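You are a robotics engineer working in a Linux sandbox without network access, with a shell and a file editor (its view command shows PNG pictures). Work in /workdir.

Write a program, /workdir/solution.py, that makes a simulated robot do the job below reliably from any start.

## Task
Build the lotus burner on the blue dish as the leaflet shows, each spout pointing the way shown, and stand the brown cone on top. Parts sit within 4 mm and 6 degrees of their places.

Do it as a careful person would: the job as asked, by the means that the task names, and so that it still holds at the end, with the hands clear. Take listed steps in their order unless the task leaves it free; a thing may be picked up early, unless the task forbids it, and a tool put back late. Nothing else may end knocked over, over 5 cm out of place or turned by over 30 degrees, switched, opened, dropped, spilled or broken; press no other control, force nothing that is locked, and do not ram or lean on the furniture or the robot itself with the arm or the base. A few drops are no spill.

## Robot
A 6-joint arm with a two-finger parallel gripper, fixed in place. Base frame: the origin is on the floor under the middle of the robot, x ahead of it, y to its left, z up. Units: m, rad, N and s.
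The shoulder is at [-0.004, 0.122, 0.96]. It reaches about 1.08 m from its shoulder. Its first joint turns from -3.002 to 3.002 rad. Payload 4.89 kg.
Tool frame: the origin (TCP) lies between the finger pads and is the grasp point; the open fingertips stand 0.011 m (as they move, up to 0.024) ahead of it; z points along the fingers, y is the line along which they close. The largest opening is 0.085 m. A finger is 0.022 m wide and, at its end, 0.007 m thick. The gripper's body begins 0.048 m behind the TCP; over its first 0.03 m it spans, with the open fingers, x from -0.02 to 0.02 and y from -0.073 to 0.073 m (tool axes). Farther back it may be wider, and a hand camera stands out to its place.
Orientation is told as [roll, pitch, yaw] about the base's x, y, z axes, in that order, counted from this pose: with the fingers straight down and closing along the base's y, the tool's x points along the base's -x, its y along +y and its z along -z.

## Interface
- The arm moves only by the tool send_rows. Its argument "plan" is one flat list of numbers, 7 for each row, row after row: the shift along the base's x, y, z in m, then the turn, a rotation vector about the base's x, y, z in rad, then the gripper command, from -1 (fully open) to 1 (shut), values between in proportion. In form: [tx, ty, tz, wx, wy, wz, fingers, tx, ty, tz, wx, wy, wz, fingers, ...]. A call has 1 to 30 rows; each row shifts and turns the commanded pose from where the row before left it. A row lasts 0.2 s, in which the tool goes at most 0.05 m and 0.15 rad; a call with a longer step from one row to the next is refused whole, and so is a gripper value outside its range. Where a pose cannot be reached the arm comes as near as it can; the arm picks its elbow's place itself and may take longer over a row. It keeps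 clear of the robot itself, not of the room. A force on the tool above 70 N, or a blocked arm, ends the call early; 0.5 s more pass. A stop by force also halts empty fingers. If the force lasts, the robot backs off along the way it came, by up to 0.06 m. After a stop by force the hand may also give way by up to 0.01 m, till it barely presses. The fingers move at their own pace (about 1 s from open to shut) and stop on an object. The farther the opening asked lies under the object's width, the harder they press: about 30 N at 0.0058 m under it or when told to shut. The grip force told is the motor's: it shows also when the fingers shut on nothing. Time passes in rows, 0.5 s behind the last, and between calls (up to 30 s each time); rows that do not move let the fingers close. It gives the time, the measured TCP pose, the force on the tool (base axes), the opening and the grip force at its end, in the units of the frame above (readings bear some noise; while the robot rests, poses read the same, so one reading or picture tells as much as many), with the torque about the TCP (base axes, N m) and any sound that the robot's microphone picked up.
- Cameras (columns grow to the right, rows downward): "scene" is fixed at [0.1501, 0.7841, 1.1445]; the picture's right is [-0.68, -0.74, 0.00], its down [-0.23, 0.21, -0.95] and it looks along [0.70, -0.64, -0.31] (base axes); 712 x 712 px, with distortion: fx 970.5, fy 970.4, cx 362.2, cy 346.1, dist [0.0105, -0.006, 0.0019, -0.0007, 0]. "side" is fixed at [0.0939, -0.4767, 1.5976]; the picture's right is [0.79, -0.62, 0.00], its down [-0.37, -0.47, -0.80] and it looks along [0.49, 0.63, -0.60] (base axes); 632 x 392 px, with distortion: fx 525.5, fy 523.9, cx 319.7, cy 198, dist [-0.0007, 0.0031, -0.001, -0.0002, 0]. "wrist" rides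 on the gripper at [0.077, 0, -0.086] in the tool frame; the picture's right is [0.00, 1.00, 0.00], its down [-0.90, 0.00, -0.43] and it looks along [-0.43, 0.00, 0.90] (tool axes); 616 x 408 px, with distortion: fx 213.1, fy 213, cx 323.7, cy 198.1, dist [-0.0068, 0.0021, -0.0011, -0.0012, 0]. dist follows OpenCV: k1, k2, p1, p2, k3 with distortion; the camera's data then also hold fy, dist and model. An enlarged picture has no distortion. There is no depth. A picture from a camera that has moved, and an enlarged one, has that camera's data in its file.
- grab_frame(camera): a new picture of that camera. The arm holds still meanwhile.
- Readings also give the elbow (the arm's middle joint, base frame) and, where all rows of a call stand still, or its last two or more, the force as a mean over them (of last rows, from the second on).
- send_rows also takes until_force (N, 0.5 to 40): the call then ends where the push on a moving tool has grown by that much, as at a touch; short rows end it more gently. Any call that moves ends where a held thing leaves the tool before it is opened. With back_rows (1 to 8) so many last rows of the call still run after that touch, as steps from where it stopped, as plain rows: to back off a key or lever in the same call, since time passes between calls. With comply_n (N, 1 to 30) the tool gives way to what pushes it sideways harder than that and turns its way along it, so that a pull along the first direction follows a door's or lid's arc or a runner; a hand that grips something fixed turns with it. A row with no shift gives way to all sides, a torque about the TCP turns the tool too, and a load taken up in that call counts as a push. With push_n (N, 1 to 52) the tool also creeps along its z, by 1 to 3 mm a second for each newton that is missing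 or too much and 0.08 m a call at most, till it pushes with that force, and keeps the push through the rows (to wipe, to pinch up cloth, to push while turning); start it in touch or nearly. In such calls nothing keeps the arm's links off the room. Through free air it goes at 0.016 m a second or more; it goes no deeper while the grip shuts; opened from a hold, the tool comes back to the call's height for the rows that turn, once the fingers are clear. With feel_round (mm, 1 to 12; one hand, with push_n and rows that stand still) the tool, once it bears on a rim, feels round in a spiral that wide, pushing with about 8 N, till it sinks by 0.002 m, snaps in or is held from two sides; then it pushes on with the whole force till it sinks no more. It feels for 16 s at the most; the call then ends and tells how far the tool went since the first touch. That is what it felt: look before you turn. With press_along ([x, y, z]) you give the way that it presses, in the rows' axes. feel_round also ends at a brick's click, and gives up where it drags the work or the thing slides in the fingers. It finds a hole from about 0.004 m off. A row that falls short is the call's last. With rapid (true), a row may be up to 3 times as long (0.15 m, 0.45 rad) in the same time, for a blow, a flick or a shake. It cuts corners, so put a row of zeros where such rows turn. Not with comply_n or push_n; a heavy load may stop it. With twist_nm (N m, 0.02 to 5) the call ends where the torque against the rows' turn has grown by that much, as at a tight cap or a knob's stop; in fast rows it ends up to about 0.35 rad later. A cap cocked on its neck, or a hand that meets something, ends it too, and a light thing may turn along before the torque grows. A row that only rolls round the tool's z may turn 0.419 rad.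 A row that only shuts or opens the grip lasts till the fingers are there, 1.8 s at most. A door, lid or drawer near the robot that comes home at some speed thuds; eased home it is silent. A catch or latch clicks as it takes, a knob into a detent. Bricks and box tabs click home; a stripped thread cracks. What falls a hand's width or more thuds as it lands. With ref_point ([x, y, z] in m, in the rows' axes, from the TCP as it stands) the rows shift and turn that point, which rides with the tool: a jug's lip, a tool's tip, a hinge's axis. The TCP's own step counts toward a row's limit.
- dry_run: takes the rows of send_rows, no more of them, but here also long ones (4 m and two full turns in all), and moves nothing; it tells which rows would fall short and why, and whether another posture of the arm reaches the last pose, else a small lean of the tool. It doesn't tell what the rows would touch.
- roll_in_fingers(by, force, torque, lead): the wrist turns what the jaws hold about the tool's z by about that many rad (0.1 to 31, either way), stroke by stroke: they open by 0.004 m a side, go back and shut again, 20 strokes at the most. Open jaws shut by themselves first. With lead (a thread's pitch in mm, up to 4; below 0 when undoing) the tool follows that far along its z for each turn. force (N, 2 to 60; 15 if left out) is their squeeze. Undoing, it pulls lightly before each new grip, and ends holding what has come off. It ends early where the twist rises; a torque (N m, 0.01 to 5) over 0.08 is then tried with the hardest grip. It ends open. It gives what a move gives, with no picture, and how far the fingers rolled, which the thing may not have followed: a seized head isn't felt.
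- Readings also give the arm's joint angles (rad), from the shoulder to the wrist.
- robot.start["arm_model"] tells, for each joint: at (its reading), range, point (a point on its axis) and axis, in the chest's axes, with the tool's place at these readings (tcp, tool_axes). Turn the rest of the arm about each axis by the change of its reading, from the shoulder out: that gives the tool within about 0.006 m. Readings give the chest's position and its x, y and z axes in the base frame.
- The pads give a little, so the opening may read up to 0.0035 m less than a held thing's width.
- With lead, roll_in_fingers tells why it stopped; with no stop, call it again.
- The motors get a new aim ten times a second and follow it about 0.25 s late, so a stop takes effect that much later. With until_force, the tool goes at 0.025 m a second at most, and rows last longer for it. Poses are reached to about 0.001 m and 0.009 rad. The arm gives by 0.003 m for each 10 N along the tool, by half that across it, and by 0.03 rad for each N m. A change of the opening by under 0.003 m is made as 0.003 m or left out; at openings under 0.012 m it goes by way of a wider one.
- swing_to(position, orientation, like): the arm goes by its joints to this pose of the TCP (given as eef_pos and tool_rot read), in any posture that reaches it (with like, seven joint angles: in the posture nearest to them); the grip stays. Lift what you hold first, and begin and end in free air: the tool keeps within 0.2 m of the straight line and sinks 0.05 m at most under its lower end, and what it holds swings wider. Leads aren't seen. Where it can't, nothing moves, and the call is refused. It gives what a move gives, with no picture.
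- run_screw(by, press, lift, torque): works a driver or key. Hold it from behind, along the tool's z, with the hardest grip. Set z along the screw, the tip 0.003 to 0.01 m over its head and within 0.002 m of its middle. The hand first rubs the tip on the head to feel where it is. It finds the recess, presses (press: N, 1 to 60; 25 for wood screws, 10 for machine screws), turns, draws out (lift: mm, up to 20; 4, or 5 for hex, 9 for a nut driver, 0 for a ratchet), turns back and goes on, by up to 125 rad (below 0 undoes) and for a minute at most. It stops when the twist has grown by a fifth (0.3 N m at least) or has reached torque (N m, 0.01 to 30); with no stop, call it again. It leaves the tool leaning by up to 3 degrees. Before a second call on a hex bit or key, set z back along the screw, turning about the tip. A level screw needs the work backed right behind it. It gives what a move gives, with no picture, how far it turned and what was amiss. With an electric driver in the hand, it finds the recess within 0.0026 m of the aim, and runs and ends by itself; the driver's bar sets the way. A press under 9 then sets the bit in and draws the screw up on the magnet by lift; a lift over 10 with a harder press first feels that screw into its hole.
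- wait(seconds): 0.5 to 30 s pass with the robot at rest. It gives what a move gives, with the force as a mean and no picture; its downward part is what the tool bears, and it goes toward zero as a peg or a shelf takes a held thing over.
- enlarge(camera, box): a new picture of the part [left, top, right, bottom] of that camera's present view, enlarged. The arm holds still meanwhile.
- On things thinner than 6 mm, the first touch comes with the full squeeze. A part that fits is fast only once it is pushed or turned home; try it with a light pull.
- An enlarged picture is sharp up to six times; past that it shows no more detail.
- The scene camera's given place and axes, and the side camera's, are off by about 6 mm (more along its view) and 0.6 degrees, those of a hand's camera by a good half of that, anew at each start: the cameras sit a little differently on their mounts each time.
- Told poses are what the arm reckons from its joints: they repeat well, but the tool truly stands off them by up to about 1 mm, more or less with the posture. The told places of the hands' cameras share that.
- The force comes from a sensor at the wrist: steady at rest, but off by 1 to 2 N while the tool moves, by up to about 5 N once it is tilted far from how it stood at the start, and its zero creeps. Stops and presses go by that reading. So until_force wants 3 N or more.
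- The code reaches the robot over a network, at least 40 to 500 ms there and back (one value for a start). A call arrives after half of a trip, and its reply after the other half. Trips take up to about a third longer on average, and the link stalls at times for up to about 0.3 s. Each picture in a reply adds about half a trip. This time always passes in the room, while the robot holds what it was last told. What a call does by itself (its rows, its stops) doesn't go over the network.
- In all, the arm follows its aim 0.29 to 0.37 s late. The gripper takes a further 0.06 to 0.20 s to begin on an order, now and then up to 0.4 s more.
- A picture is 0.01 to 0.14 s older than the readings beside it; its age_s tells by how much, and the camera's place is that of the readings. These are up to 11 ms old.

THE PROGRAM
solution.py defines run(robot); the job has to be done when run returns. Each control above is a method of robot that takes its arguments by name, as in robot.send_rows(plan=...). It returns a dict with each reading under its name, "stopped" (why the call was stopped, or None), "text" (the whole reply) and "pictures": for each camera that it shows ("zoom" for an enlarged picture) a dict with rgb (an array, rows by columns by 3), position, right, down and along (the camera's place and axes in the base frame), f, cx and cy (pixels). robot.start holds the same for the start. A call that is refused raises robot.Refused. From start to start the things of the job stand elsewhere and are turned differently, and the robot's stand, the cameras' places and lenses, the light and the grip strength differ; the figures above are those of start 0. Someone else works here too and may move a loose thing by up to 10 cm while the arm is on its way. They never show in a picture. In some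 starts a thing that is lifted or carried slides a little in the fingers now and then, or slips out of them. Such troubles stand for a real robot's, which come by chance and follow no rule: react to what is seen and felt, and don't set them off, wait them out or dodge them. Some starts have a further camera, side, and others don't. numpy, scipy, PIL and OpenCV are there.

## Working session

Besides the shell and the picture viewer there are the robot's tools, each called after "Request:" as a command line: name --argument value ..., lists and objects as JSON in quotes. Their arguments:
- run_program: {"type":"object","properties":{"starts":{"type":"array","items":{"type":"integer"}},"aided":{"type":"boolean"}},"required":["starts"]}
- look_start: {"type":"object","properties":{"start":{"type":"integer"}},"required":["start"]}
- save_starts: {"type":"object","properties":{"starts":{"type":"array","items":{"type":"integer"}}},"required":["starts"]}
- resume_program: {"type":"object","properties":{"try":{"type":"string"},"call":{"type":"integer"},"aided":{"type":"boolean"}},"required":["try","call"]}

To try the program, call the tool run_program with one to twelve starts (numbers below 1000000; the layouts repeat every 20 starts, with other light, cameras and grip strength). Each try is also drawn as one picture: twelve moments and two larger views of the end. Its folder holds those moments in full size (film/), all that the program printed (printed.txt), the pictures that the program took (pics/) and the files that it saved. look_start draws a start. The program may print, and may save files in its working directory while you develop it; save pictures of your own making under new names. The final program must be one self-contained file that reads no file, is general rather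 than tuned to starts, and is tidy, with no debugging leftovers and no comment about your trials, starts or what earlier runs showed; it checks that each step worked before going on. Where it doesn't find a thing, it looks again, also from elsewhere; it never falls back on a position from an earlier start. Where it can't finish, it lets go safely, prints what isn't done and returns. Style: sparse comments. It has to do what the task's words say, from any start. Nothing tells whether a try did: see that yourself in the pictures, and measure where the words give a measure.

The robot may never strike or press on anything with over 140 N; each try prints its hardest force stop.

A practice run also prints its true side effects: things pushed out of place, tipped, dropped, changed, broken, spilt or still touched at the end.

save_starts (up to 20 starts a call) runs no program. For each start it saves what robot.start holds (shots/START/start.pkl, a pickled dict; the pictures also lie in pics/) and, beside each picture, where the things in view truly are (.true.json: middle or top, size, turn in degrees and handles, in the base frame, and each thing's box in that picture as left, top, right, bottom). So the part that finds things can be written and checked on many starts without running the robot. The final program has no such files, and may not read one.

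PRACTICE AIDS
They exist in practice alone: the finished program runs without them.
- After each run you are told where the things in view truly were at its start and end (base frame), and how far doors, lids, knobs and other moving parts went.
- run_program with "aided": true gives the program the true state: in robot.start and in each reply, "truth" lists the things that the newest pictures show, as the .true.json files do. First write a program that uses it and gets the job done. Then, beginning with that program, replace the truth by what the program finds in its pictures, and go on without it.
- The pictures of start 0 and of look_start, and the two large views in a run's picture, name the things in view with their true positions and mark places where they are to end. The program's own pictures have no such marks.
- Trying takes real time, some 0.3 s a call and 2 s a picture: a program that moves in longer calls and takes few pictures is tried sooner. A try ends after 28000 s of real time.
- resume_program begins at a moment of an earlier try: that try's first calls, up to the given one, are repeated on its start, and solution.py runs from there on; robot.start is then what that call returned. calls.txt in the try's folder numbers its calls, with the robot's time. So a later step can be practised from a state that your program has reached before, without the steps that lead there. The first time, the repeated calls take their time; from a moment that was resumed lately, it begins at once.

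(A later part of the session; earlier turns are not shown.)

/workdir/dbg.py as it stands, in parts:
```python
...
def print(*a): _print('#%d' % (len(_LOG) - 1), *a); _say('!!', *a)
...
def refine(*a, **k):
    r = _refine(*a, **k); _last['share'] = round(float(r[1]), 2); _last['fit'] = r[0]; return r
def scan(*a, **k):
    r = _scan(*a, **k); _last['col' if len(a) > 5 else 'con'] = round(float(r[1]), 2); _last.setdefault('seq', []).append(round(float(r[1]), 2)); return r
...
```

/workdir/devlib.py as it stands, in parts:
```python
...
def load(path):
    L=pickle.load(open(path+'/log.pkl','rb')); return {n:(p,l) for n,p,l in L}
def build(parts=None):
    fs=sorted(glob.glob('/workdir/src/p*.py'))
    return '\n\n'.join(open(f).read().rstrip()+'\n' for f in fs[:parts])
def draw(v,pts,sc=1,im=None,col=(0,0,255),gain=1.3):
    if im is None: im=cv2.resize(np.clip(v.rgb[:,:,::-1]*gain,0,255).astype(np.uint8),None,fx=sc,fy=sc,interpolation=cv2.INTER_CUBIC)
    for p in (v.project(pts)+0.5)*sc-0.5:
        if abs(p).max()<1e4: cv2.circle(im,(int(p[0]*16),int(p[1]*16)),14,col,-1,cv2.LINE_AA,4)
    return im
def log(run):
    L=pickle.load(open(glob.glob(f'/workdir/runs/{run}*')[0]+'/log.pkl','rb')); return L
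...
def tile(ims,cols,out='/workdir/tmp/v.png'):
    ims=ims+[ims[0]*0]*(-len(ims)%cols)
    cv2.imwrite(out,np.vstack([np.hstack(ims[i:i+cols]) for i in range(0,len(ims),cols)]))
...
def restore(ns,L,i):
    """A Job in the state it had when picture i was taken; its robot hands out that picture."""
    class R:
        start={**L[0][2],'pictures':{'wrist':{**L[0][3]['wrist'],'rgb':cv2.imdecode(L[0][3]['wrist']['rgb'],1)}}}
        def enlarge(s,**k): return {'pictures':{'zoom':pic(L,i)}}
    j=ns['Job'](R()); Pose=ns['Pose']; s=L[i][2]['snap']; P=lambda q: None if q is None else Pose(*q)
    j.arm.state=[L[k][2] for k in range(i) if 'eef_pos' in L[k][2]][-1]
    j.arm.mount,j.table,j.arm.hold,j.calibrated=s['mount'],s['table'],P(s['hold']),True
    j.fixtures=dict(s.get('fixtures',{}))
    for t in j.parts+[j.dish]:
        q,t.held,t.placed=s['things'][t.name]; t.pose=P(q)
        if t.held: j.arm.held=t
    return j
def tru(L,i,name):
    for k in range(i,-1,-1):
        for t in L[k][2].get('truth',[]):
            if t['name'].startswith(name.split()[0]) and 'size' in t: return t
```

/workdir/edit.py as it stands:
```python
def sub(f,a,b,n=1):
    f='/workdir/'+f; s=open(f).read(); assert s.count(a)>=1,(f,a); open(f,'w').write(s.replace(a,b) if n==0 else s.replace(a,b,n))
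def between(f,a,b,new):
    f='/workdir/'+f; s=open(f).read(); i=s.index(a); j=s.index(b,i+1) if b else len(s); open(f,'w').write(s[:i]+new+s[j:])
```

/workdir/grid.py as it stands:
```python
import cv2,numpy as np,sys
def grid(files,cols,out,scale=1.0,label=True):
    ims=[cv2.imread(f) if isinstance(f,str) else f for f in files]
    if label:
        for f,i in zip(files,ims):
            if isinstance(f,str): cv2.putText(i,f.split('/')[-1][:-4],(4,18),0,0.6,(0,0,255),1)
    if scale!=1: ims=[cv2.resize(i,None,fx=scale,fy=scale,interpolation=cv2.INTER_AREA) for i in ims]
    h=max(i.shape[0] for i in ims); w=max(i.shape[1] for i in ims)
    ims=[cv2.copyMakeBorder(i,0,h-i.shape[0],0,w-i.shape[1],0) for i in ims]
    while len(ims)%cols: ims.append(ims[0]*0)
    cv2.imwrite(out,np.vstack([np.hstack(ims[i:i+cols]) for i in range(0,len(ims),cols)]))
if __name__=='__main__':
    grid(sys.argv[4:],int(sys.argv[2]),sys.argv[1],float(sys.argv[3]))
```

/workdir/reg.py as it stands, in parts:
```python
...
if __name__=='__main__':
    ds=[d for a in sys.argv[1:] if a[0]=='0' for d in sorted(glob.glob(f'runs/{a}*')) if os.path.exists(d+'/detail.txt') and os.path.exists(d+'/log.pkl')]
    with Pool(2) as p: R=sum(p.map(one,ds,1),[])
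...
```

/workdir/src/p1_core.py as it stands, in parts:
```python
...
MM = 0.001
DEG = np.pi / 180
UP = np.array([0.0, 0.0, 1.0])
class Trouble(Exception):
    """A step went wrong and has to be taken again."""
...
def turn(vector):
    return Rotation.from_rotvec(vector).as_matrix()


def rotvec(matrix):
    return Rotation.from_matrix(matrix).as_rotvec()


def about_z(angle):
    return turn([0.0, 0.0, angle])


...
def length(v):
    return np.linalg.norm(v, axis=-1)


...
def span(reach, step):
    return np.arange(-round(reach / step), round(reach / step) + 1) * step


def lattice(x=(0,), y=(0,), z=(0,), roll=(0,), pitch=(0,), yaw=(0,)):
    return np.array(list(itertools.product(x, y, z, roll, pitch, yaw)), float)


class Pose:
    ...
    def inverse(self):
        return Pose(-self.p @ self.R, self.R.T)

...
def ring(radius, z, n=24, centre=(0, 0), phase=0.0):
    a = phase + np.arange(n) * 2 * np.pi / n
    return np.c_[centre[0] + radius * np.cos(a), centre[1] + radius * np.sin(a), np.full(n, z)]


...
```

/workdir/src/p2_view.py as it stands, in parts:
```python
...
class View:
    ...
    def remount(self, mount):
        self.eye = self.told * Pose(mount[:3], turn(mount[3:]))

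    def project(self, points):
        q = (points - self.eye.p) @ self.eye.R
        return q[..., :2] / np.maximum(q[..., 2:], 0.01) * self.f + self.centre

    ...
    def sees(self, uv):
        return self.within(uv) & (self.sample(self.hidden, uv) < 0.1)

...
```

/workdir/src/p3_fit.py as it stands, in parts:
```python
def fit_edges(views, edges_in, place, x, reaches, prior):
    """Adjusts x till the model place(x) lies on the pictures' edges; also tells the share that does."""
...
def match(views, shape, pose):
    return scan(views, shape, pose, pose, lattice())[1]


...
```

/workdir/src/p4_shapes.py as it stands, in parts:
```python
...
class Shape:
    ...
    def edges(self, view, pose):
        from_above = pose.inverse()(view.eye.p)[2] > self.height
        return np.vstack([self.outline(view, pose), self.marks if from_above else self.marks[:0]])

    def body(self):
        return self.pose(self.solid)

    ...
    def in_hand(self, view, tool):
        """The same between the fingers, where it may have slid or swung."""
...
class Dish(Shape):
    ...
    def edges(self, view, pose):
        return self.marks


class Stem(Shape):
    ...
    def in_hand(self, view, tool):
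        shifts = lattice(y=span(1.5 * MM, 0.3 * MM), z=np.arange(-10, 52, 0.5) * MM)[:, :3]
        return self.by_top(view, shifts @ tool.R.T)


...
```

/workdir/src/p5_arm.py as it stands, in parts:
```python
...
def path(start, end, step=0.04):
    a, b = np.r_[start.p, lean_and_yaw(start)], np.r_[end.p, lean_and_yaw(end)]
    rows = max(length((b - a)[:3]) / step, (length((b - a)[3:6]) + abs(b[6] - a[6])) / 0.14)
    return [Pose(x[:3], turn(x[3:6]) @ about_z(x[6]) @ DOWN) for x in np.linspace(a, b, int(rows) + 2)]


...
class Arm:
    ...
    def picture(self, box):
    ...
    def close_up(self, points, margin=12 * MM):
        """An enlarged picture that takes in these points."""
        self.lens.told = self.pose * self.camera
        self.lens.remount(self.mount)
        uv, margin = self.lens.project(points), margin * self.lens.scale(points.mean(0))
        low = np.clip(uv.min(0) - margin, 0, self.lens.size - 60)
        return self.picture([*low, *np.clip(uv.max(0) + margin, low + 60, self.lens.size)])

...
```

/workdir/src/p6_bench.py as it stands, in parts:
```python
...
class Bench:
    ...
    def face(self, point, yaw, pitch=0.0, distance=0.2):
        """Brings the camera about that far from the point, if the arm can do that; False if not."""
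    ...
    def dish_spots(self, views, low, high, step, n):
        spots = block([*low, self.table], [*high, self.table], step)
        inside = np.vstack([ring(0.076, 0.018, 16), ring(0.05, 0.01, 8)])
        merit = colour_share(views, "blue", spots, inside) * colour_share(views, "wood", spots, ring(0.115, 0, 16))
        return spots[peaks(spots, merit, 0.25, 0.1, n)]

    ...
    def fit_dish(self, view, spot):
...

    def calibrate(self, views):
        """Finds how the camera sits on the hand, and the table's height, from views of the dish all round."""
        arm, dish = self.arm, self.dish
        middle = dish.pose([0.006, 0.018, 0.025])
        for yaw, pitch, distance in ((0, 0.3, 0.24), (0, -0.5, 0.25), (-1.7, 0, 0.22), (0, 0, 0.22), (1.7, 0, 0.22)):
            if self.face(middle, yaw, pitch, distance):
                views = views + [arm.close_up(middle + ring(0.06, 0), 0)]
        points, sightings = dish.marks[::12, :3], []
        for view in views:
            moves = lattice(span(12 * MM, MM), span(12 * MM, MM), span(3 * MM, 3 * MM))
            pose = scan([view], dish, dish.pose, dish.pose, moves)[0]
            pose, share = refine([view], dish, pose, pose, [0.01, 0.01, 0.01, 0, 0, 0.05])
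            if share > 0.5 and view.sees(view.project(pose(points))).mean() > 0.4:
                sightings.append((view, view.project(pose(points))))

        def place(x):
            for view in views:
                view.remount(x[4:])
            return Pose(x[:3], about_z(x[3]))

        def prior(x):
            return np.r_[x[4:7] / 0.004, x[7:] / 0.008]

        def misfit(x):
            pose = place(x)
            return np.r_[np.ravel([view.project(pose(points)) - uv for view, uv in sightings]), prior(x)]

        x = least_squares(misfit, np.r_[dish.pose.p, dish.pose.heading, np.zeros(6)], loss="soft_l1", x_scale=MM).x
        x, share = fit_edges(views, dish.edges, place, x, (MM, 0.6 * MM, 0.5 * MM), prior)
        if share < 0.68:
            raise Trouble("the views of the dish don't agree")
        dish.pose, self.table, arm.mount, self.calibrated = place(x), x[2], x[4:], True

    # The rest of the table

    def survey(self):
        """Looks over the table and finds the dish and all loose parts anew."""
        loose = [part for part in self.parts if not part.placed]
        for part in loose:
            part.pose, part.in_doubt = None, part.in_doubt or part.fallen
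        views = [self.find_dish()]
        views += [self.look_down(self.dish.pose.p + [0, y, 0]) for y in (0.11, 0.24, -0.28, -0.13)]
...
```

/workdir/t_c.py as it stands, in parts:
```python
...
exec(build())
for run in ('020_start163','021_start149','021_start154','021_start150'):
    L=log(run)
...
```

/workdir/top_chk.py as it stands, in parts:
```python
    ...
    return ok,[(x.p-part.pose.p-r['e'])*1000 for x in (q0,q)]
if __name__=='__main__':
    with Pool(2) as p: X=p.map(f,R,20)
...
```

```bash
cd /workdir; cat > t_ih.py <<'E'
from devlib import *
exec(build())
L=log('021_start150'); ims=[]
for i in (34,109,297):
    j=restore(globals(),L,i); part=j.arm.held; arm=j.arm
    view=arm.close_up(np.vstack([part.body(), part.body() - 20 * MM * UP]), 8 * MM); tool=arm.pose
    pose,ok=part.in_hand(view,tool); h=tool.inverse()*pose
    print(i,ok,(h.p-arm.hold.p)*1000, rotvec(h.R@arm.hold.R.T)/DEG, match([view],part,pose), match([view],part,part.pose), view.sees(view.project(pose(part.edges(view,pose)[:,:3]))).mean(), arm.mount*1000)
    im=draw(view,pose(part.edges(view,pose)[:,:3]),gain=2); im=draw(view,part.pose(part.edges(view,part.pose)[:,:3]),im=im,col=(0,255,0)); im[view.hidden>0,0]=200; ims.append(im)
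tile(ims,3)
E
python3 t_ih.py; head -3 runs/021_start150/detail.txt runs/020_start150/detail.txt | cut -c1-150
```

```text
34 False [-3.02 -0.52 -5.97] [-0.04 -0.03 -0.  ] 0.6126784180340015 0.5703539062630046 0.75 [ 0.12  3.85 11.34 -3.87 -4.54 -3.8 ]
109 False [-0.35  0.11 -0.89] [ 0.03 -0.32  0.  ] 0.6737682819366455 0.6543437865647403 0.8333333333333334 [ 0.12  3.85 11.34 -3.87 -4.54 -3.8 ]
297 False [ 0.2   0.76 -0.17] [-0.07  0.07  0.  ] 0.6653517755595121 0.6630080106646515 0.85 [ 0.12  3.85 11.34 -3.87 -4.54 -3.8 ]
==> runs/021_start150/detail.txt <==
#19 cal [768.35 320.83 740.35] -84.6 [ 0.12  3.85 11.34 -3.87 -4.54 -3.8 ]
#19 survey [('sho', [605.0, 217.0]), ('med', [718.0, 482.0]), ('lon', [762.0, 486.0]), ('gre', [820.0, 71.0]), ('yel', [695.0, 124.0]), ('pin', [836.0
#22 grasp brown cone ('yaw', 51, 'lean', 0, 'in part', 0) room 11.8

==> runs/020_start150/detail.txt <==
#20 cal [767.7  317.51 739.42] -84.6 [-3.22  2.7  11.97 -4.19 -4.41 -3.54]
#20 survey [('sho', [604.0, 213.0]), ('med', [717.0, 478.0]), ('lon', [762.0, 483.0]), ('gre', [820.0, 67.0]), ('yel', [694.0, 120.0]), ('pin', [836.0
#21 grasp short stem ('yaw', 98, 'lean', 0, 'in part', 0) room 12.0
```

View /workdir/tmp/v.png

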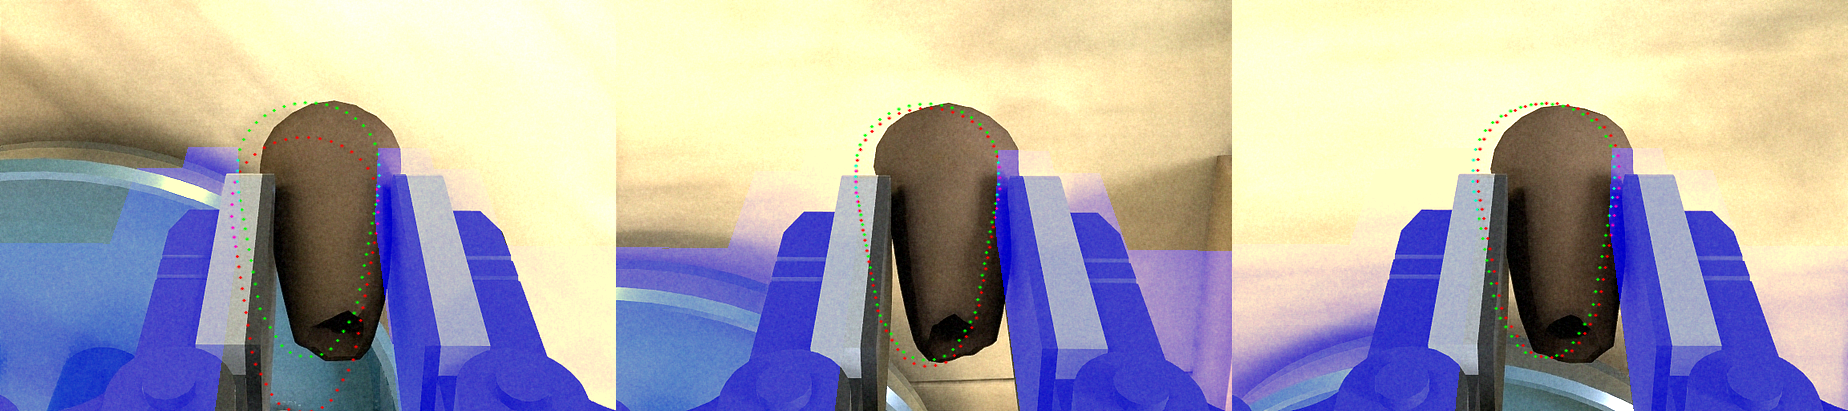

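```bash
cd /workdir && cat > cal_reg.py <<'E'
import sys
from devlib import *
from multiprocessing import Pool
exec(build().replace("            if share > 0.5 and view.sees(view.project(pose(points)))","            DBG.append((round(float(share),2),np.round((pose.p-dish.pose.p)*1000).astype(int).tolist()))\n            if share > 0.5 and view.sees(view.project(pose(points)))").replace("        if share < 0.68:","        DBG.append(round(float(share),2))\n        if share < 0.68:"))
def data(d):
    f='/tmp/cal_'+d.split('/')[-1]+'.pkl'
    if not os.path.exists(f):
        L=pickle.load(open(d+'/log.pkl','rb'))[:30]; pickle.dump(L,open(f,'wb'))
    return pickle.load(open(f,'rb'))
def one(d):
    global DBG; DBG=[]
    cv2.setNumThreads(1); L=data(d)
    idx=[i for i,l in enumerate(L) if l[0]=='enlarge' and 'snap' in l[2]]
    if not idx or 'by' not in L[idx[0]][2]['snap']: return
    cal=[i for i in idx if 'calibrate' in L[i][2]['snap']['by']]
    if not cal: return
    pre=[i for i in idx if i<cal[0]][-5:]
    V={}
    for i in pre+cal: V[i]=restore(globals(),L,i).arm.picture([0,0,1,1])
    j=restore(globals(),L,cal[0]); j.calibrated=False; it=list(cal)
    j.face=lambda *a: bool(it); j.arm.close_up=lambda *a: V[it.pop(0)]
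    try: j.calibrate([V[i] for i in pre])
    except Trouble as e: DBG.append(str(e))
    t=tru(L,cal[-1],'blue')
    return d[5:],len(cal),(j.dish.pose.p-np.r_[t['centre'][:2],0.74])*1000,j.arm.mount*1000,DBG[5:] if 'v' in sys.argv else DBG[-1]
if __name__=='__main__':
    ds=[d for a in sys.argv[1:] if a[0]=='0' for d in sorted(glob.glob(f'runs/{a}*')) if os.path.exists(d+'/log.pkl')]
    with Pool(2) as p:
        for r in p.imap(one,ds):
            if r: print(*r)
E
python3 cal_reg.py 020_start150 021 020_start16 v
```

```text
020_start150 4 [-0.3  -0.49 -0.58] [-3.22  2.7  11.97 -4.19 -4.41 -3.54] [(0.96, [-3, 0, -5]), (0.45, [12, 3, 4]), (0.98, [1, 0, 1]), (0.53, [5, -13, -2]), 0.94]
021_start149 4 [ 0.28 -0.05  0.32] [ 2.93  0.63 -1.69  2.02  1.54 -0.92] [(0.96, [0, 0, 1]), (0.98, [-4, 3, 1]), (0.98, [0, 0, 0]), (0.99, [2, 5, 0]), 0.9]
021_start150 4 [0.35 2.83 0.35] [ 0.12  3.85 11.34 -3.87 -4.54 -3.8 ] [(0.95, [-2, 0, -5]), (0.43, [12, 2, 4]), (0.98, [0, -1, 1]), (0.48, [5, -12, -3]), 0.81]
021_start151 5 [ 0.24 -0.06  0.08] [-0.73 -0.2   5.45 -2.58 -2.05 -4.27] [(0.98, [2, 0, 1]), (0.97, [-2, 0, -1]), (0.98, [5, 1, 1]), (0.98, [0, 0, 1]), (0.97, [2, -4, 1]), 0.9]
021_start154 5 [-0.43  0.42  0.33] [-0.1   0.76  3.07 -5.35  0.81  0.17] [(0.97, [1, 0, 2]), (0.99, [0, 0, -1]), (0.96, [4, 4, 1]), (0.97, [0, 0, 1]), (0.97, [4, -3, 1]), 0.87]
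020_start160 5 [-0.19  0.36  0.17] [ 2.07 -2.11 -1.15 -0.38  5.22  0.04] [(0.97, [0, 1, 0]), (0.92, [0, 1, 2]), (0.93, [-6, 3, 0]), (0.91, [0, 1, 0]), (0.94, [1, 7, 1]), 0.75]
020_start161 5 [-0.51  0.67 -0.59] [ 2.68  0.14  5.24 -0.9  -3.43 -0.5 ] [(0.97, [1, 0, 1]), (0.93, [-2, 0, -1]), (0.97, [1, 4, 0]), (0.99, [0, -1, 0]), (0.98, [5, -1, 0]), 0.94]
020_start162 4 [ 0.37  1.   -0.38] [-0.6   3.33  0.85  1.29 -2.52 -3.48] [(0.95, [0, 0, -1]), (0.97, [4, 1, 0]), (0.97, [-1, 0, 1]), (0.99, [2, -5, 0]), 0.92]
020_start163 5 [ 0.19 -1.01  0.7 ] [-0.09 -1.02  0.04  6.91  3.29  0.48] [(0.97, [-1, 0, -1]), (0.93, [-2, 0, 1]), (0.94, [-4, -1, -1]), (0.96, [-1, 0, -1]), (0.98, [-3, 4, 0]), 0.92]
```

```bash
cd /workdir && grep -h -m1 " cal " runs/*/detail.txt | sed 's/.*\[\(.*\)\]$/\1/' | python3 -c "
import sys,numpy as np
np.set_printoptions(suppress=True,precision=1)
a=np.array([[float(x) for x in l.split()] for l in sys.stdin]); print(len(a),a.mean(0),a.std(0),np.abs(a).max(0))"
python3 - <<'E'
from edit import *
sub('src/p6_bench.py','''            moves = lattice(span(12 * MM, MM), span(12 * MM, MM), span(3 * MM, 3 * MM))
            pose = scan([view], dish, dish.pose, dish.pose, moves)[0]
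            pose, share = refine([view], dish, pose, pose, [0.01, 0.01, 0.01, 0, 0, 0.05])
            if share > 0.5 and''','''            pose, share = dish.locate(view, dish.pose, 30 * MM)
            if share > 0.7 and''')
E
sed -n '/def fit_dish/,/return share/p' src/p6_bench.py
```

```text
68 [ 0.1  0.1  1.3 -1.1  0.9 -0.5] [1.6 2.5 4.1 3.5 3.5 3.8] [ 4.5  5.7 12.9  8.1  9.8  9.8]
    def fit_dish(self, view, spot):
        dish, yaws = self.dish, span(np.pi, 2 * DEG)
        on, around = (np.vstack([ring(k * r, z, 8, (x, y)) for x, y, z, r in dish.PEBBLES]) for k in (0.5, 1.7))
        bright = [view.sample(view.smooth, view.project(spot + points @ turn(np.outer(-yaws, UP)))).mean((1, 2))
                  for points in (on, around)]
        pose = Pose(spot, about_z(yaws[np.argmax(bright[0] - bright[1])]))
        for moves in (lattice(span(9 * MM, 1.5 * MM), span(9 * MM, 1.5 * MM), span(12 * MM, 6 * MM),
                              yaw=span(8 * DEG, 2 * DEG)),
                      lattice(span(3 * MM, MM), span(3 * MM, MM), span(6 * MM, 2 * MM), yaw=span(2 * DEG, DEG))):
            pose = scan([view], dish, pose, pose, moves * [1, 1, not self.calibrated, 1, 1, 1])[0]
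        pose, share = refine([view], dish, pose, pose, [0.01, 0.01, 0.01 * (not self.calibrated), 0, 0, 0.05])
        if share > 0.5:
            self.put_dish(pose)
        return share > 0.5
```

```bash
cd /workdir && python3 - <<'E'
from edit import *
between('src/p6_bench.py','        points, sightings = dish.marks[::12, :3], []','        def place(x):','''        points, sightings = dish.marks[::12, :3], []
        for view in views:
            pose = dish.pose
            for moves in (lattice(span(27 * MM, 1.5 * MM), span(27 * MM, 1.5 * MM), span(8 * MM, 4 * MM)),
                          lattice(span(3 * MM, MM), span(3 * MM, MM), span(4 * MM, 2 * MM), yaw=span(DEG, DEG))):
                pose = scan([view], dish, pose, pose, moves)[0]
            pose, share = refine([view], dish, pose, pose, [0.01, 0.01, 0.01, 0, 0, 0.05])
            if share > 0.7 and view.sees(view.project(pose(points))).mean() > 0.4:
                sightings.append((view, view.project(pose(points))))
        if not any(length(rotvec(view.told.R @ views[0].told.R.T)) > 1.2 for view, _ in sightings):
            raise Trouble("the dish was not seen from enough sides")

''')
s=open('cal_reg.py').read().replace('share > 0.5 and','share > 0.7 and')
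s=s.replace("    j.face=lambda","""    if 'p' in sys.argv:
        rng=np.random.default_rng(int(d[-3:])); e=rng.normal(size=6)*[2,2,4,3.6,3.6,3.6]*2.2*MM
        for v in V.values():
            v.told=v.told*Pose(e[:3],turn(e[3:])).inverse(); v.remount(np.zeros(6))
        v=V[pre[0]]; g=j.dish.pose.p; j.dish.pose=None; j.table=0.74
        sp=j.dish_spots([v], g[:2] - 0.25, g[:2] + 0.25, 0.005, 1)
        if not j.fit_dish(v,sp[0]): return d[5:],'NO FIT',e*1000
    j.face=lambda""")
open('cal_reg.py','w').write(s)
E
time python3 cal_reg.py 017 020 021_start150; echo; python3 cal_reg.py 017 020 021_start150 p
```

```text
017_start137 5 [-0.05  0.29  0.16] [ 0.85  1.29  3.08 -7.83  2.69 -3.85] 0.88
017_start138 4 [-0.84 -0.48 -0.62] [ 0.15  1.25  2.51 -2.59  0.84  4.77] 0.82
017_start139 4 [-0.01 -0.47 -0.53] [-2.11  4.07  0.19  4.09  9.45  1.7 ] 0.94
017_start140 5 [-0.09  0.02 -0.32] [ 0.5  -2.36  0.95 -7.38  3.54  0.49] 0.88
017_start141 5 [-0.8   0.57  1.51] [ 4.55  0.78  6.34  2.54 -9.79  7.4 ] 0.93
017_start142 4 [-0.03  0.45 -0.16] [ 3.17 -2.3   1.18 -3.64  5.56 -1.64] 0.94
017_start143 5 [ 0.59 -0.38  0.6 ] [ 0.23  2.73  3.58 -2.42  3.32 -8.46] 0.93
017_start144 5 [ 0.34 -0.09  0.55] [ 3.17  4.99  0.21 -5.19 -0.73  1.83] 0.94
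017_start145 4 [ 0.94 -0.48 -0.5 ] [-0.05 -5.61 -0.76  1.79 -3.41  0.23] 0.93
017_start146 5 [ 0.08 -0.33 -0.43] [ 0.26  3.18 12.88  3.45 -3.73  2.67] 0.84
017_start147 4 [0.64 0.04 0.16] [-3.8   0.38 -1.51 -5.49  0.78 -3.66] 0.91
017_start148 4 [-0.08  0.29 -0.08] [-0.74  0.88 -4.89  0.52 -0.49 -1.91] 0.92
020_start149 4 [ 0.35 -0.1  -0.05] [ 2.62  0.11 -1.46  0.94  2.38 -0.06] 0.91
020_start150 4 [-0.3  -0.49 -0.58] [-3.22  2.7  11.97 -4.19 -4.41 -3.54] 0.94
020_start151 5 [ 0.48 -0.    0.39] [-0.85 -0.43  5.37 -3.94 -1.45 -3.61] 0.92
020_start152 5 [0.4  0.38 0.08] [ 0.96  3.16  4.   -4.57 -2.86 -5.64] 0.94
020_start153 5 [-0.33  0.29  0.42] [-0.67 -1.02  6.13 -2.65 -4.27  1.33] 0.89
020_start154 5 [-0.45  0.39  0.56] [-0.03  1.02  2.8  -4.96  0.56 -0.45] 0.93
020_start155 5 [ 0.16 -0.05 -0.01] [-1.33 -2.28  8.11  1.36 -0.67 -4.43] 0.95
020_start156 5 [-0.16 -0.42  0.18] [ 0.29 -0.69 -6.06 -2.36  3.02  0.99] 0.81
020_start160 5 [-0.19  0.36  0.17] [ 2.08 -2.1  -1.15 -0.34  5.23 -0.02] 0.75
020_start161 5 [-0.51  0.67 -0.59] [ 2.68  0.15  5.24 -0.89 -3.45 -0.51] 0.94
020_start162 4 [ 0.37  1.   -0.37] [-0.6   3.33  0.85  1.28 -2.52 -3.48] 0.92
020_start163 5 [ 0.19 -1.01  0.7 ] [-0.09 -1.02  0.04  6.91  3.29  0.48] 0.92
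021_start150 4 [-0.35 -0.58  0.19] [-3.21  3.27 11.26 -3.56 -4.75 -3.86] 0.94

017_start137 5 [-0.05  0.29  0.16] [ -2.85  -1.94  -2.43  -7.77  -1.79 -11.85] 0.88
017_start138 4 [-0.84 -0.48 -0.61] [ -7.24  -1.55  -9.52 -11.11  -9.74  11.94] 0.82
017_start139 4 [-0.01 -0.47 -0.53] [-5.98 -2.61 -2.18 -3.36 13.08  9.7 ] 0.94
017_start140 5 [-0.09  0.02 -0.33] [-4.69  5.53 -9.48 12.18 -9.67  3.88] 0.87
017_start141 5 [-0.8   0.57  1.51] [ -0.54   8.6    6.16  -1.75 -14.15   2.05] 0.93
017_start142 4 [-0.03  0.45 -0.16] [  1.8  -12.2   -0.73   3.39   6.95  -3.17] 0.94
017_start143 5 [ 0.59 -0.39  0.6 ] [-4.74  8.89  4.05  1.55 -9.3  -9.07] 0.93
017_start144 5 [ 0.34 -0.09  0.55] [ 0.69  2.28 -1.68  0.43  0.59  4.07] 0.94
017_start145 4 [ 0.94 -0.48 -0.5 ] [ -6.34  -4.76 -19.27  -4.12  -4.11  -3.64] 0.93
017_start146 5 [ 0.08 -0.33 -0.42] [-1.92  3.09  9.54 -6.18  1.67 -0.82] 0.84
017_start147 4 [0.64 0.04 0.17] [-10.69   3.34  -0.89  -8.87  -2.16  -0.33] 0.91
017_start148 4 [-2.92  0.12 15.47] [0. 0. 0. 0. 0. 0.] the dish was not seen from enough sides
020_start149 4 [ 0.35 -0.1  -0.05] [ 9.99 -0.29 -7.88  8.92 -1.34 -7.97] 0.91
020_start150 4 [-0.23 -0.47 13.2 ] [ -2.77  12.54   3.34   8.32 -10.71 -19.5 ] 0.89
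020_start151 5 [ 0.48 -0.    0.38] [ -9.65  -5.48  -4.59   6.14 -14.54   4.35] 0.92
020_start152 5 [0.4  0.38 0.08] [-3.33  2.94 -2.88 -3.42 -7.85 -2.37] 0.94
020_start153 5 [-0.33  0.29  0.42] [ 5.73  0.9  11.89  3.16 -3.76 -7.18] 0.89
020_start154 5 [-0.45  0.39  0.56] [  3.94  -0.71   4.39 -16.94   4.21  -5.83] 0.93
020_start155 5 [ 0.16 -0.05 -0.  ] [  0.56  -8.37   4.47   2.14  13.74 -26.18] 0.95
020_start156 5 [-0.16 -0.42  0.18] [ -0.59  -0.47 -15.33 -14.14   2.43   1.84] 0.81
020_start160 5 [-0.19  0.36  0.17] [ -4.02  -0.4   -9.52   1.08   4.08 -18.06] 0.75
020_start161 5 [-0.51  0.67 -0.59] [ 11.1    5.61  17.18  -3.05 -12.72  -6.85] 0.94
020_start162 4 [ 0.37  1.   -0.37] [ 1.67  1.91  3.34 -8.82 -1.72  3.64] 0.92
020_start163 5 [ 0.19 -1.01  0.7 ] [ 0.36  3.05  3.17 25.77  2.63 17.23] 0.92
021_start150 4 [-0.34 -0.57 -6.3 ] [ -3.05   4.21  20.83   9.13 -10.93 -19.65] 0.89
real	1m16.937s
user	2m11.935s
sys	0m16.868s
```

```bash
cd /workdir && python3 - <<'E'
from edit import *
between('src/p6_bench.py','    def calibrate(self, views):','    # The rest of the table','''    def dish_sightings(self, views, points):
        """Where these points of the dish are in each view that shows it well."""
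        for view in views:
            pose = self.dish.pose
            for moves in (lattice(span(27 * MM, 1.5 * MM), span(27 * MM, 1.5 * MM), span(8 * MM, 4 * MM)),
                          lattice(span(3 * MM, MM), span(3 * MM, MM), span(4 * MM, 2 * MM), yaw=span(DEG, DEG))):
                pose = scan([view], self.dish, pose, pose, moves)[0]
            pose, share = refine([view], self.dish, pose, pose, [0.01, 0.01, 0.01, 0.02, 0.02, 0.05])
            if share > 0.7 and view.sees(view.project(pose(points))).mean() > 0.4:
                yield view, view.project(pose(points))

    def calibrate(self, views):
        """Finds how the camera sits on the hand, and the table's height, from views of the dish all round."""
        arm, dish = self.arm, self.dish
        middle, points = dish.pose([0.006, 0.018, 0.025]), dish.marks[::12, :3]
        for yaw, pitch, distance in ((0, 0.3, 0.24), (0, -0.5, 0.25), (-1.7, 0, 0.22), (0, 0, 0.22), (1.7, 0, 0.22)):
            if self.face(middle, yaw, pitch, distance):
                views = views + [arm.close_up(middle + ring(0.06, 0), 0)]

        def place(x):
            for view in views:
                view.remount(x[4:])
            return Pose(x[:3], about_z(x[3]))

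        def prior(x):
            return np.r_[x[4:7] / 0.004, x[7:] / 0.008]

        def misfit(x):
            pose = place(x)
            return np.r_[np.ravel([view.project(pose(points)) - uv for view, uv in sightings]), prior(x)]

        x = np.r_[dish.pose.p, dish.pose.heading, np.zeros(6)]
        for _ in range(2):
            sightings = list(self.dish_sightings(views, points))
            x = least_squares(misfit, x, loss="soft_l1", x_scale=MM).x
            dish.pose = place(x)
        x, share = fit_edges(views, dish.edges, place, x, (MM, 0.6 * MM, 0.5 * MM), prior)
        _, pitch, yaw = np.abs([rotvec(view.told.R @ views[0].told.R.T) for view, _ in sightings] + [0 * UP]).max(0)
        if share < 0.55 or pitch < 0.25 or yaw < 1.2:
            raise Trouble("the views of the dish don't agree")
        dish.pose, self.table, arm.mount, self.calibrated = place(x), x[2], x[4:], True

''')
s=open('cal_reg.py').read().replace('share < 0.68:','share < 0.55').replace('pose.p-dish.pose.p','pose.p-self.dish.pose.p').replace('DBG[5:]','DBG')
open('cal_reg.py','w').write(s)
E
time python3 cal_reg.py 010 013 017 020 021_start150; echo; python3 cal_reg.py 010 013 017 020 021_start150 p | cut -c1-40 | paste - - -
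```

```text
010_start121 5 [-0.64 -0.33 -0.13] [-0.09 -0.76 -0.03 -3.75  4.13  0.37] 0.85
010_start122 4 [ 0.92 -0.1   0.86] [ 1.05 -0.3  -7.95  3.45  4.76 -1.83] 0.87
010_start123 5 [ 0.16 -0.85  0.08] [-1.37  5.27  1.73  2.16  4.66 -2.59] 0.92
010_start124 5 [-0.11 -0.48 -0.04] [ 1.37 -0.    3.57  2.7   5.04  4.57] 0.79
010_start125 4 [ 0.48 -0.04  0.11] [ 0.52  2.62  5.39  3.79  2.6  -6.93] 0.91
010_start127 4 [ 0.46 -0.26  0.25] [1.88 0.49 2.04 0.43 2.76 2.34] 0.92
010_start128 4 [ 0.48 -0.    0.97] [ 0.62 -4.91 -2.39  2.56  5.63  0.23] 0.92
010_start129 4 [-0.26 -0.41 -0.08] [ 0.25 -1.36  3.47 -1.86 -1.58 -1.98] 0.92
010_start130 4 [ 0.01 -0.6   0.03] [ 0.35 -1.16  3.85 -1.62 -7.09 -4.23] 0.92
013_start121 5 [-0.69 -0.32  0.04] [-0.07 -0.69 -0.2  -3.59  4.17  0.38] 0.84
013_start122 4 [ 0.95 -0.16  0.76] [ 1.   -0.28 -7.87  3.71  4.89 -1.95] 0.87
013_start129 4 [-0.33 -0.43 -0.11] [ 0.18 -1.32  3.48 -1.56 -1.48 -1.81] 0.92
017_start137 5 [-0.05  0.29  0.16] [ 0.85  1.28  3.09 -7.84  2.68 -3.87] 0.88
017_start138 4 [-0.84 -0.48 -0.62] [ 0.16  1.24  2.51 -2.62  0.85  4.74] 0.82
017_start139 4 [-0.01 -0.47 -0.53] [-2.11  4.07  0.19  4.1   9.46  1.7 ] 0.94
017_start140 5 [-0.09  0.02 -0.32] [ 0.5  -2.36  0.95 -7.38  3.53  0.47] 0.88
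017_start141 5 [-0.8   0.57  1.51] [ 4.55  0.78  6.34  2.54 -9.78  7.4 ] 0.93
017_start142 4 [-0.03  0.45 -0.16] [ 3.17 -2.3   1.18 -3.64  5.56 -1.63] 0.94
017_start143 5 [ 0.59 -0.38  0.6 ] [ 0.23  2.73  3.58 -2.41  3.32 -8.46] 0.93
017_start144 5 [ 0.34 -0.09  0.55] [ 3.17  4.99  0.21 -5.19 -0.74  1.84] 0.94
017_start145 4 [ 0.94 -0.48 -0.5 ] [-0.06 -5.61 -0.76  1.79 -3.41  0.24] 0.93
017_start146 5 [ 0.08 -0.33 -0.42] [ 0.26  3.18 12.87  3.44 -3.73  2.66] 0.84
017_start147 4 [0.64 0.04 0.17] [-3.8   0.39 -1.5  -5.47  0.77 -3.67] 0.91
017_start148 4 [-0.08  0.29 -0.08] [-0.74  0.88 -4.89  0.52 -0.49 -1.91] 0.92
020_start149 4 [ 0.35 -0.1  -0.05] [ 2.62  0.11 -1.46  0.93  2.38 -0.06] 0.9
020_start150 4 [-0.3  -0.49 -0.58] [-3.22  2.7  11.97 -4.19 -4.41 -3.54] 0.94
020_start151 5 [ 0.48 -0.    0.38] [-0.85 -0.44  5.38 -3.94 -1.45 -3.61] 0.92
020_start152 5 [0.4  0.38 0.08] [ 0.96  3.16  4.   -4.57 -2.87 -5.64] 0.94
020_start153 5 [-0.33  0.29  0.42] [-0.67 -1.02  6.13 -2.65 -4.27  1.32] 0.89
020_start154 5 [-0.45  0.39  0.56] [-0.03  1.02  2.8  -4.95  0.55 -0.46] 0.93
020_start155 5 [ 0.16 -0.05 -0.01] [-1.33 -2.28  8.11  1.36 -0.67 -4.44] 0.95
020_start156 5 [-0.16 -0.42  0.19] [ 0.29 -0.69 -6.07 -2.39  3.04  0.99] 0.81
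020_start160 5 [-0.19  0.36  0.17] [ 2.08 -2.1  -1.15 -0.35  5.21  0.03] 0.75
020_start161 5 [-0.51  0.67 -0.59] [ 2.68  0.14  5.24 -0.9  -3.44 -0.5 ] 0.94
020_start162 4 [ 0.37  1.   -0.37] [-0.6   3.33  0.85  1.29 -2.52 -3.48] 0.92
020_start163 5 [ 0.19 -1.01  0.7 ] [-0.09 -1.02  0.04  6.91  3.3   0.47] 0.92
021_start150 4 [-0.36 -0.58  0.19] [-3.21  3.27 11.26 -3.56 -4.75 -3.86] 0.94

010_start121 5 [-0.65 -0.33 -0.13] [ -1.	010_start122 4 [ 0.92 -0.1   0.86] [-6.7	010_start123 5 [ 0.16 -0.85  0.08] [-5.7
010_start124 5 [-0.11 -0.48 -0.04] [ 0.0	010_start125 4 [ 0.48 -0.04  0.12] [-10.	010_start127 4 [ 0.46 -0.26  0.25] [ -5.
010_start128 4 [ 0.48 -0.    0.97] [  2.	010_start129 4 [-0.26 -0.41 -0.08] [ 0.4	010_start130 4 [ 0.01 -0.6   0.03] [ 1.4
013_start121 5 [-0.69 -0.33  0.05] [ -1.	013_start122 4 [ 0.95 -0.16  0.75] [-6.8	013_start129 4 [-0.33 -0.43 -0.11] [ 0.3
017_start137 5 [-0.05  0.29  0.16] [ -2.	017_start138 4 [-0.84 -0.48 -0.62] [ -7.	017_start139 4 [-0.01 -0.47 -0.53] [-5.9
017_start140 5 [-0.09  0.02 -0.32] [-4.6	017_start141 5 [-0.8   0.57  1.51] [ -0.	017_start142 4 [-0.03  0.45 -0.16] [  1.
017_start143 5 [ 0.59 -0.39  0.6 ] [-4.7	017_start144 5 [ 0.34 -0.09  0.55] [ 0.6	017_start145 4 [ 0.94 -0.48 -0.5 ] [ -6.
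017_start146 5 [ 0.08 -0.33 -0.42] [-1.9	017_start147 4 [0.64 0.04 0.17] [-10.69 	017_start148 4 [-4.36  1.89 13.23] [0. 0
020_start149 4 [ 0.35 -0.1  -0.05] [ 9.9	020_start150 4 [-0.3  -0.49 -0.58] [ -2.	020_start151 5 [ 0.48 -0.    0.38] [ -9.
020_start152 5 [0.4  0.38 0.08] [-3.33  	020_start153 5 [-0.33  0.29  0.42] [ 5.7	020_start154 5 [-0.45  0.39  0.56] [  3.
020_start155 5 [ 0.16 -0.05 -0.01] [  0.	020_start156 5 [-0.16 -0.42  0.18] [ -0.	020_start160 5 [-0.19  0.36  0.17] [ -4.
020_start161 5 [-0.51  0.67 -0.59] [ 11.	020_start162 4 [ 0.37  1.   -0.37] [ 1.6	020_start163 5 [ 0.19 -1.01  0.7 ] [ 0.3
021_start150 4 [-0.35 -0.58  0.19] [ -2.		
real	3m4.472s
user	5m22.551s
sys	0m35.697s
```

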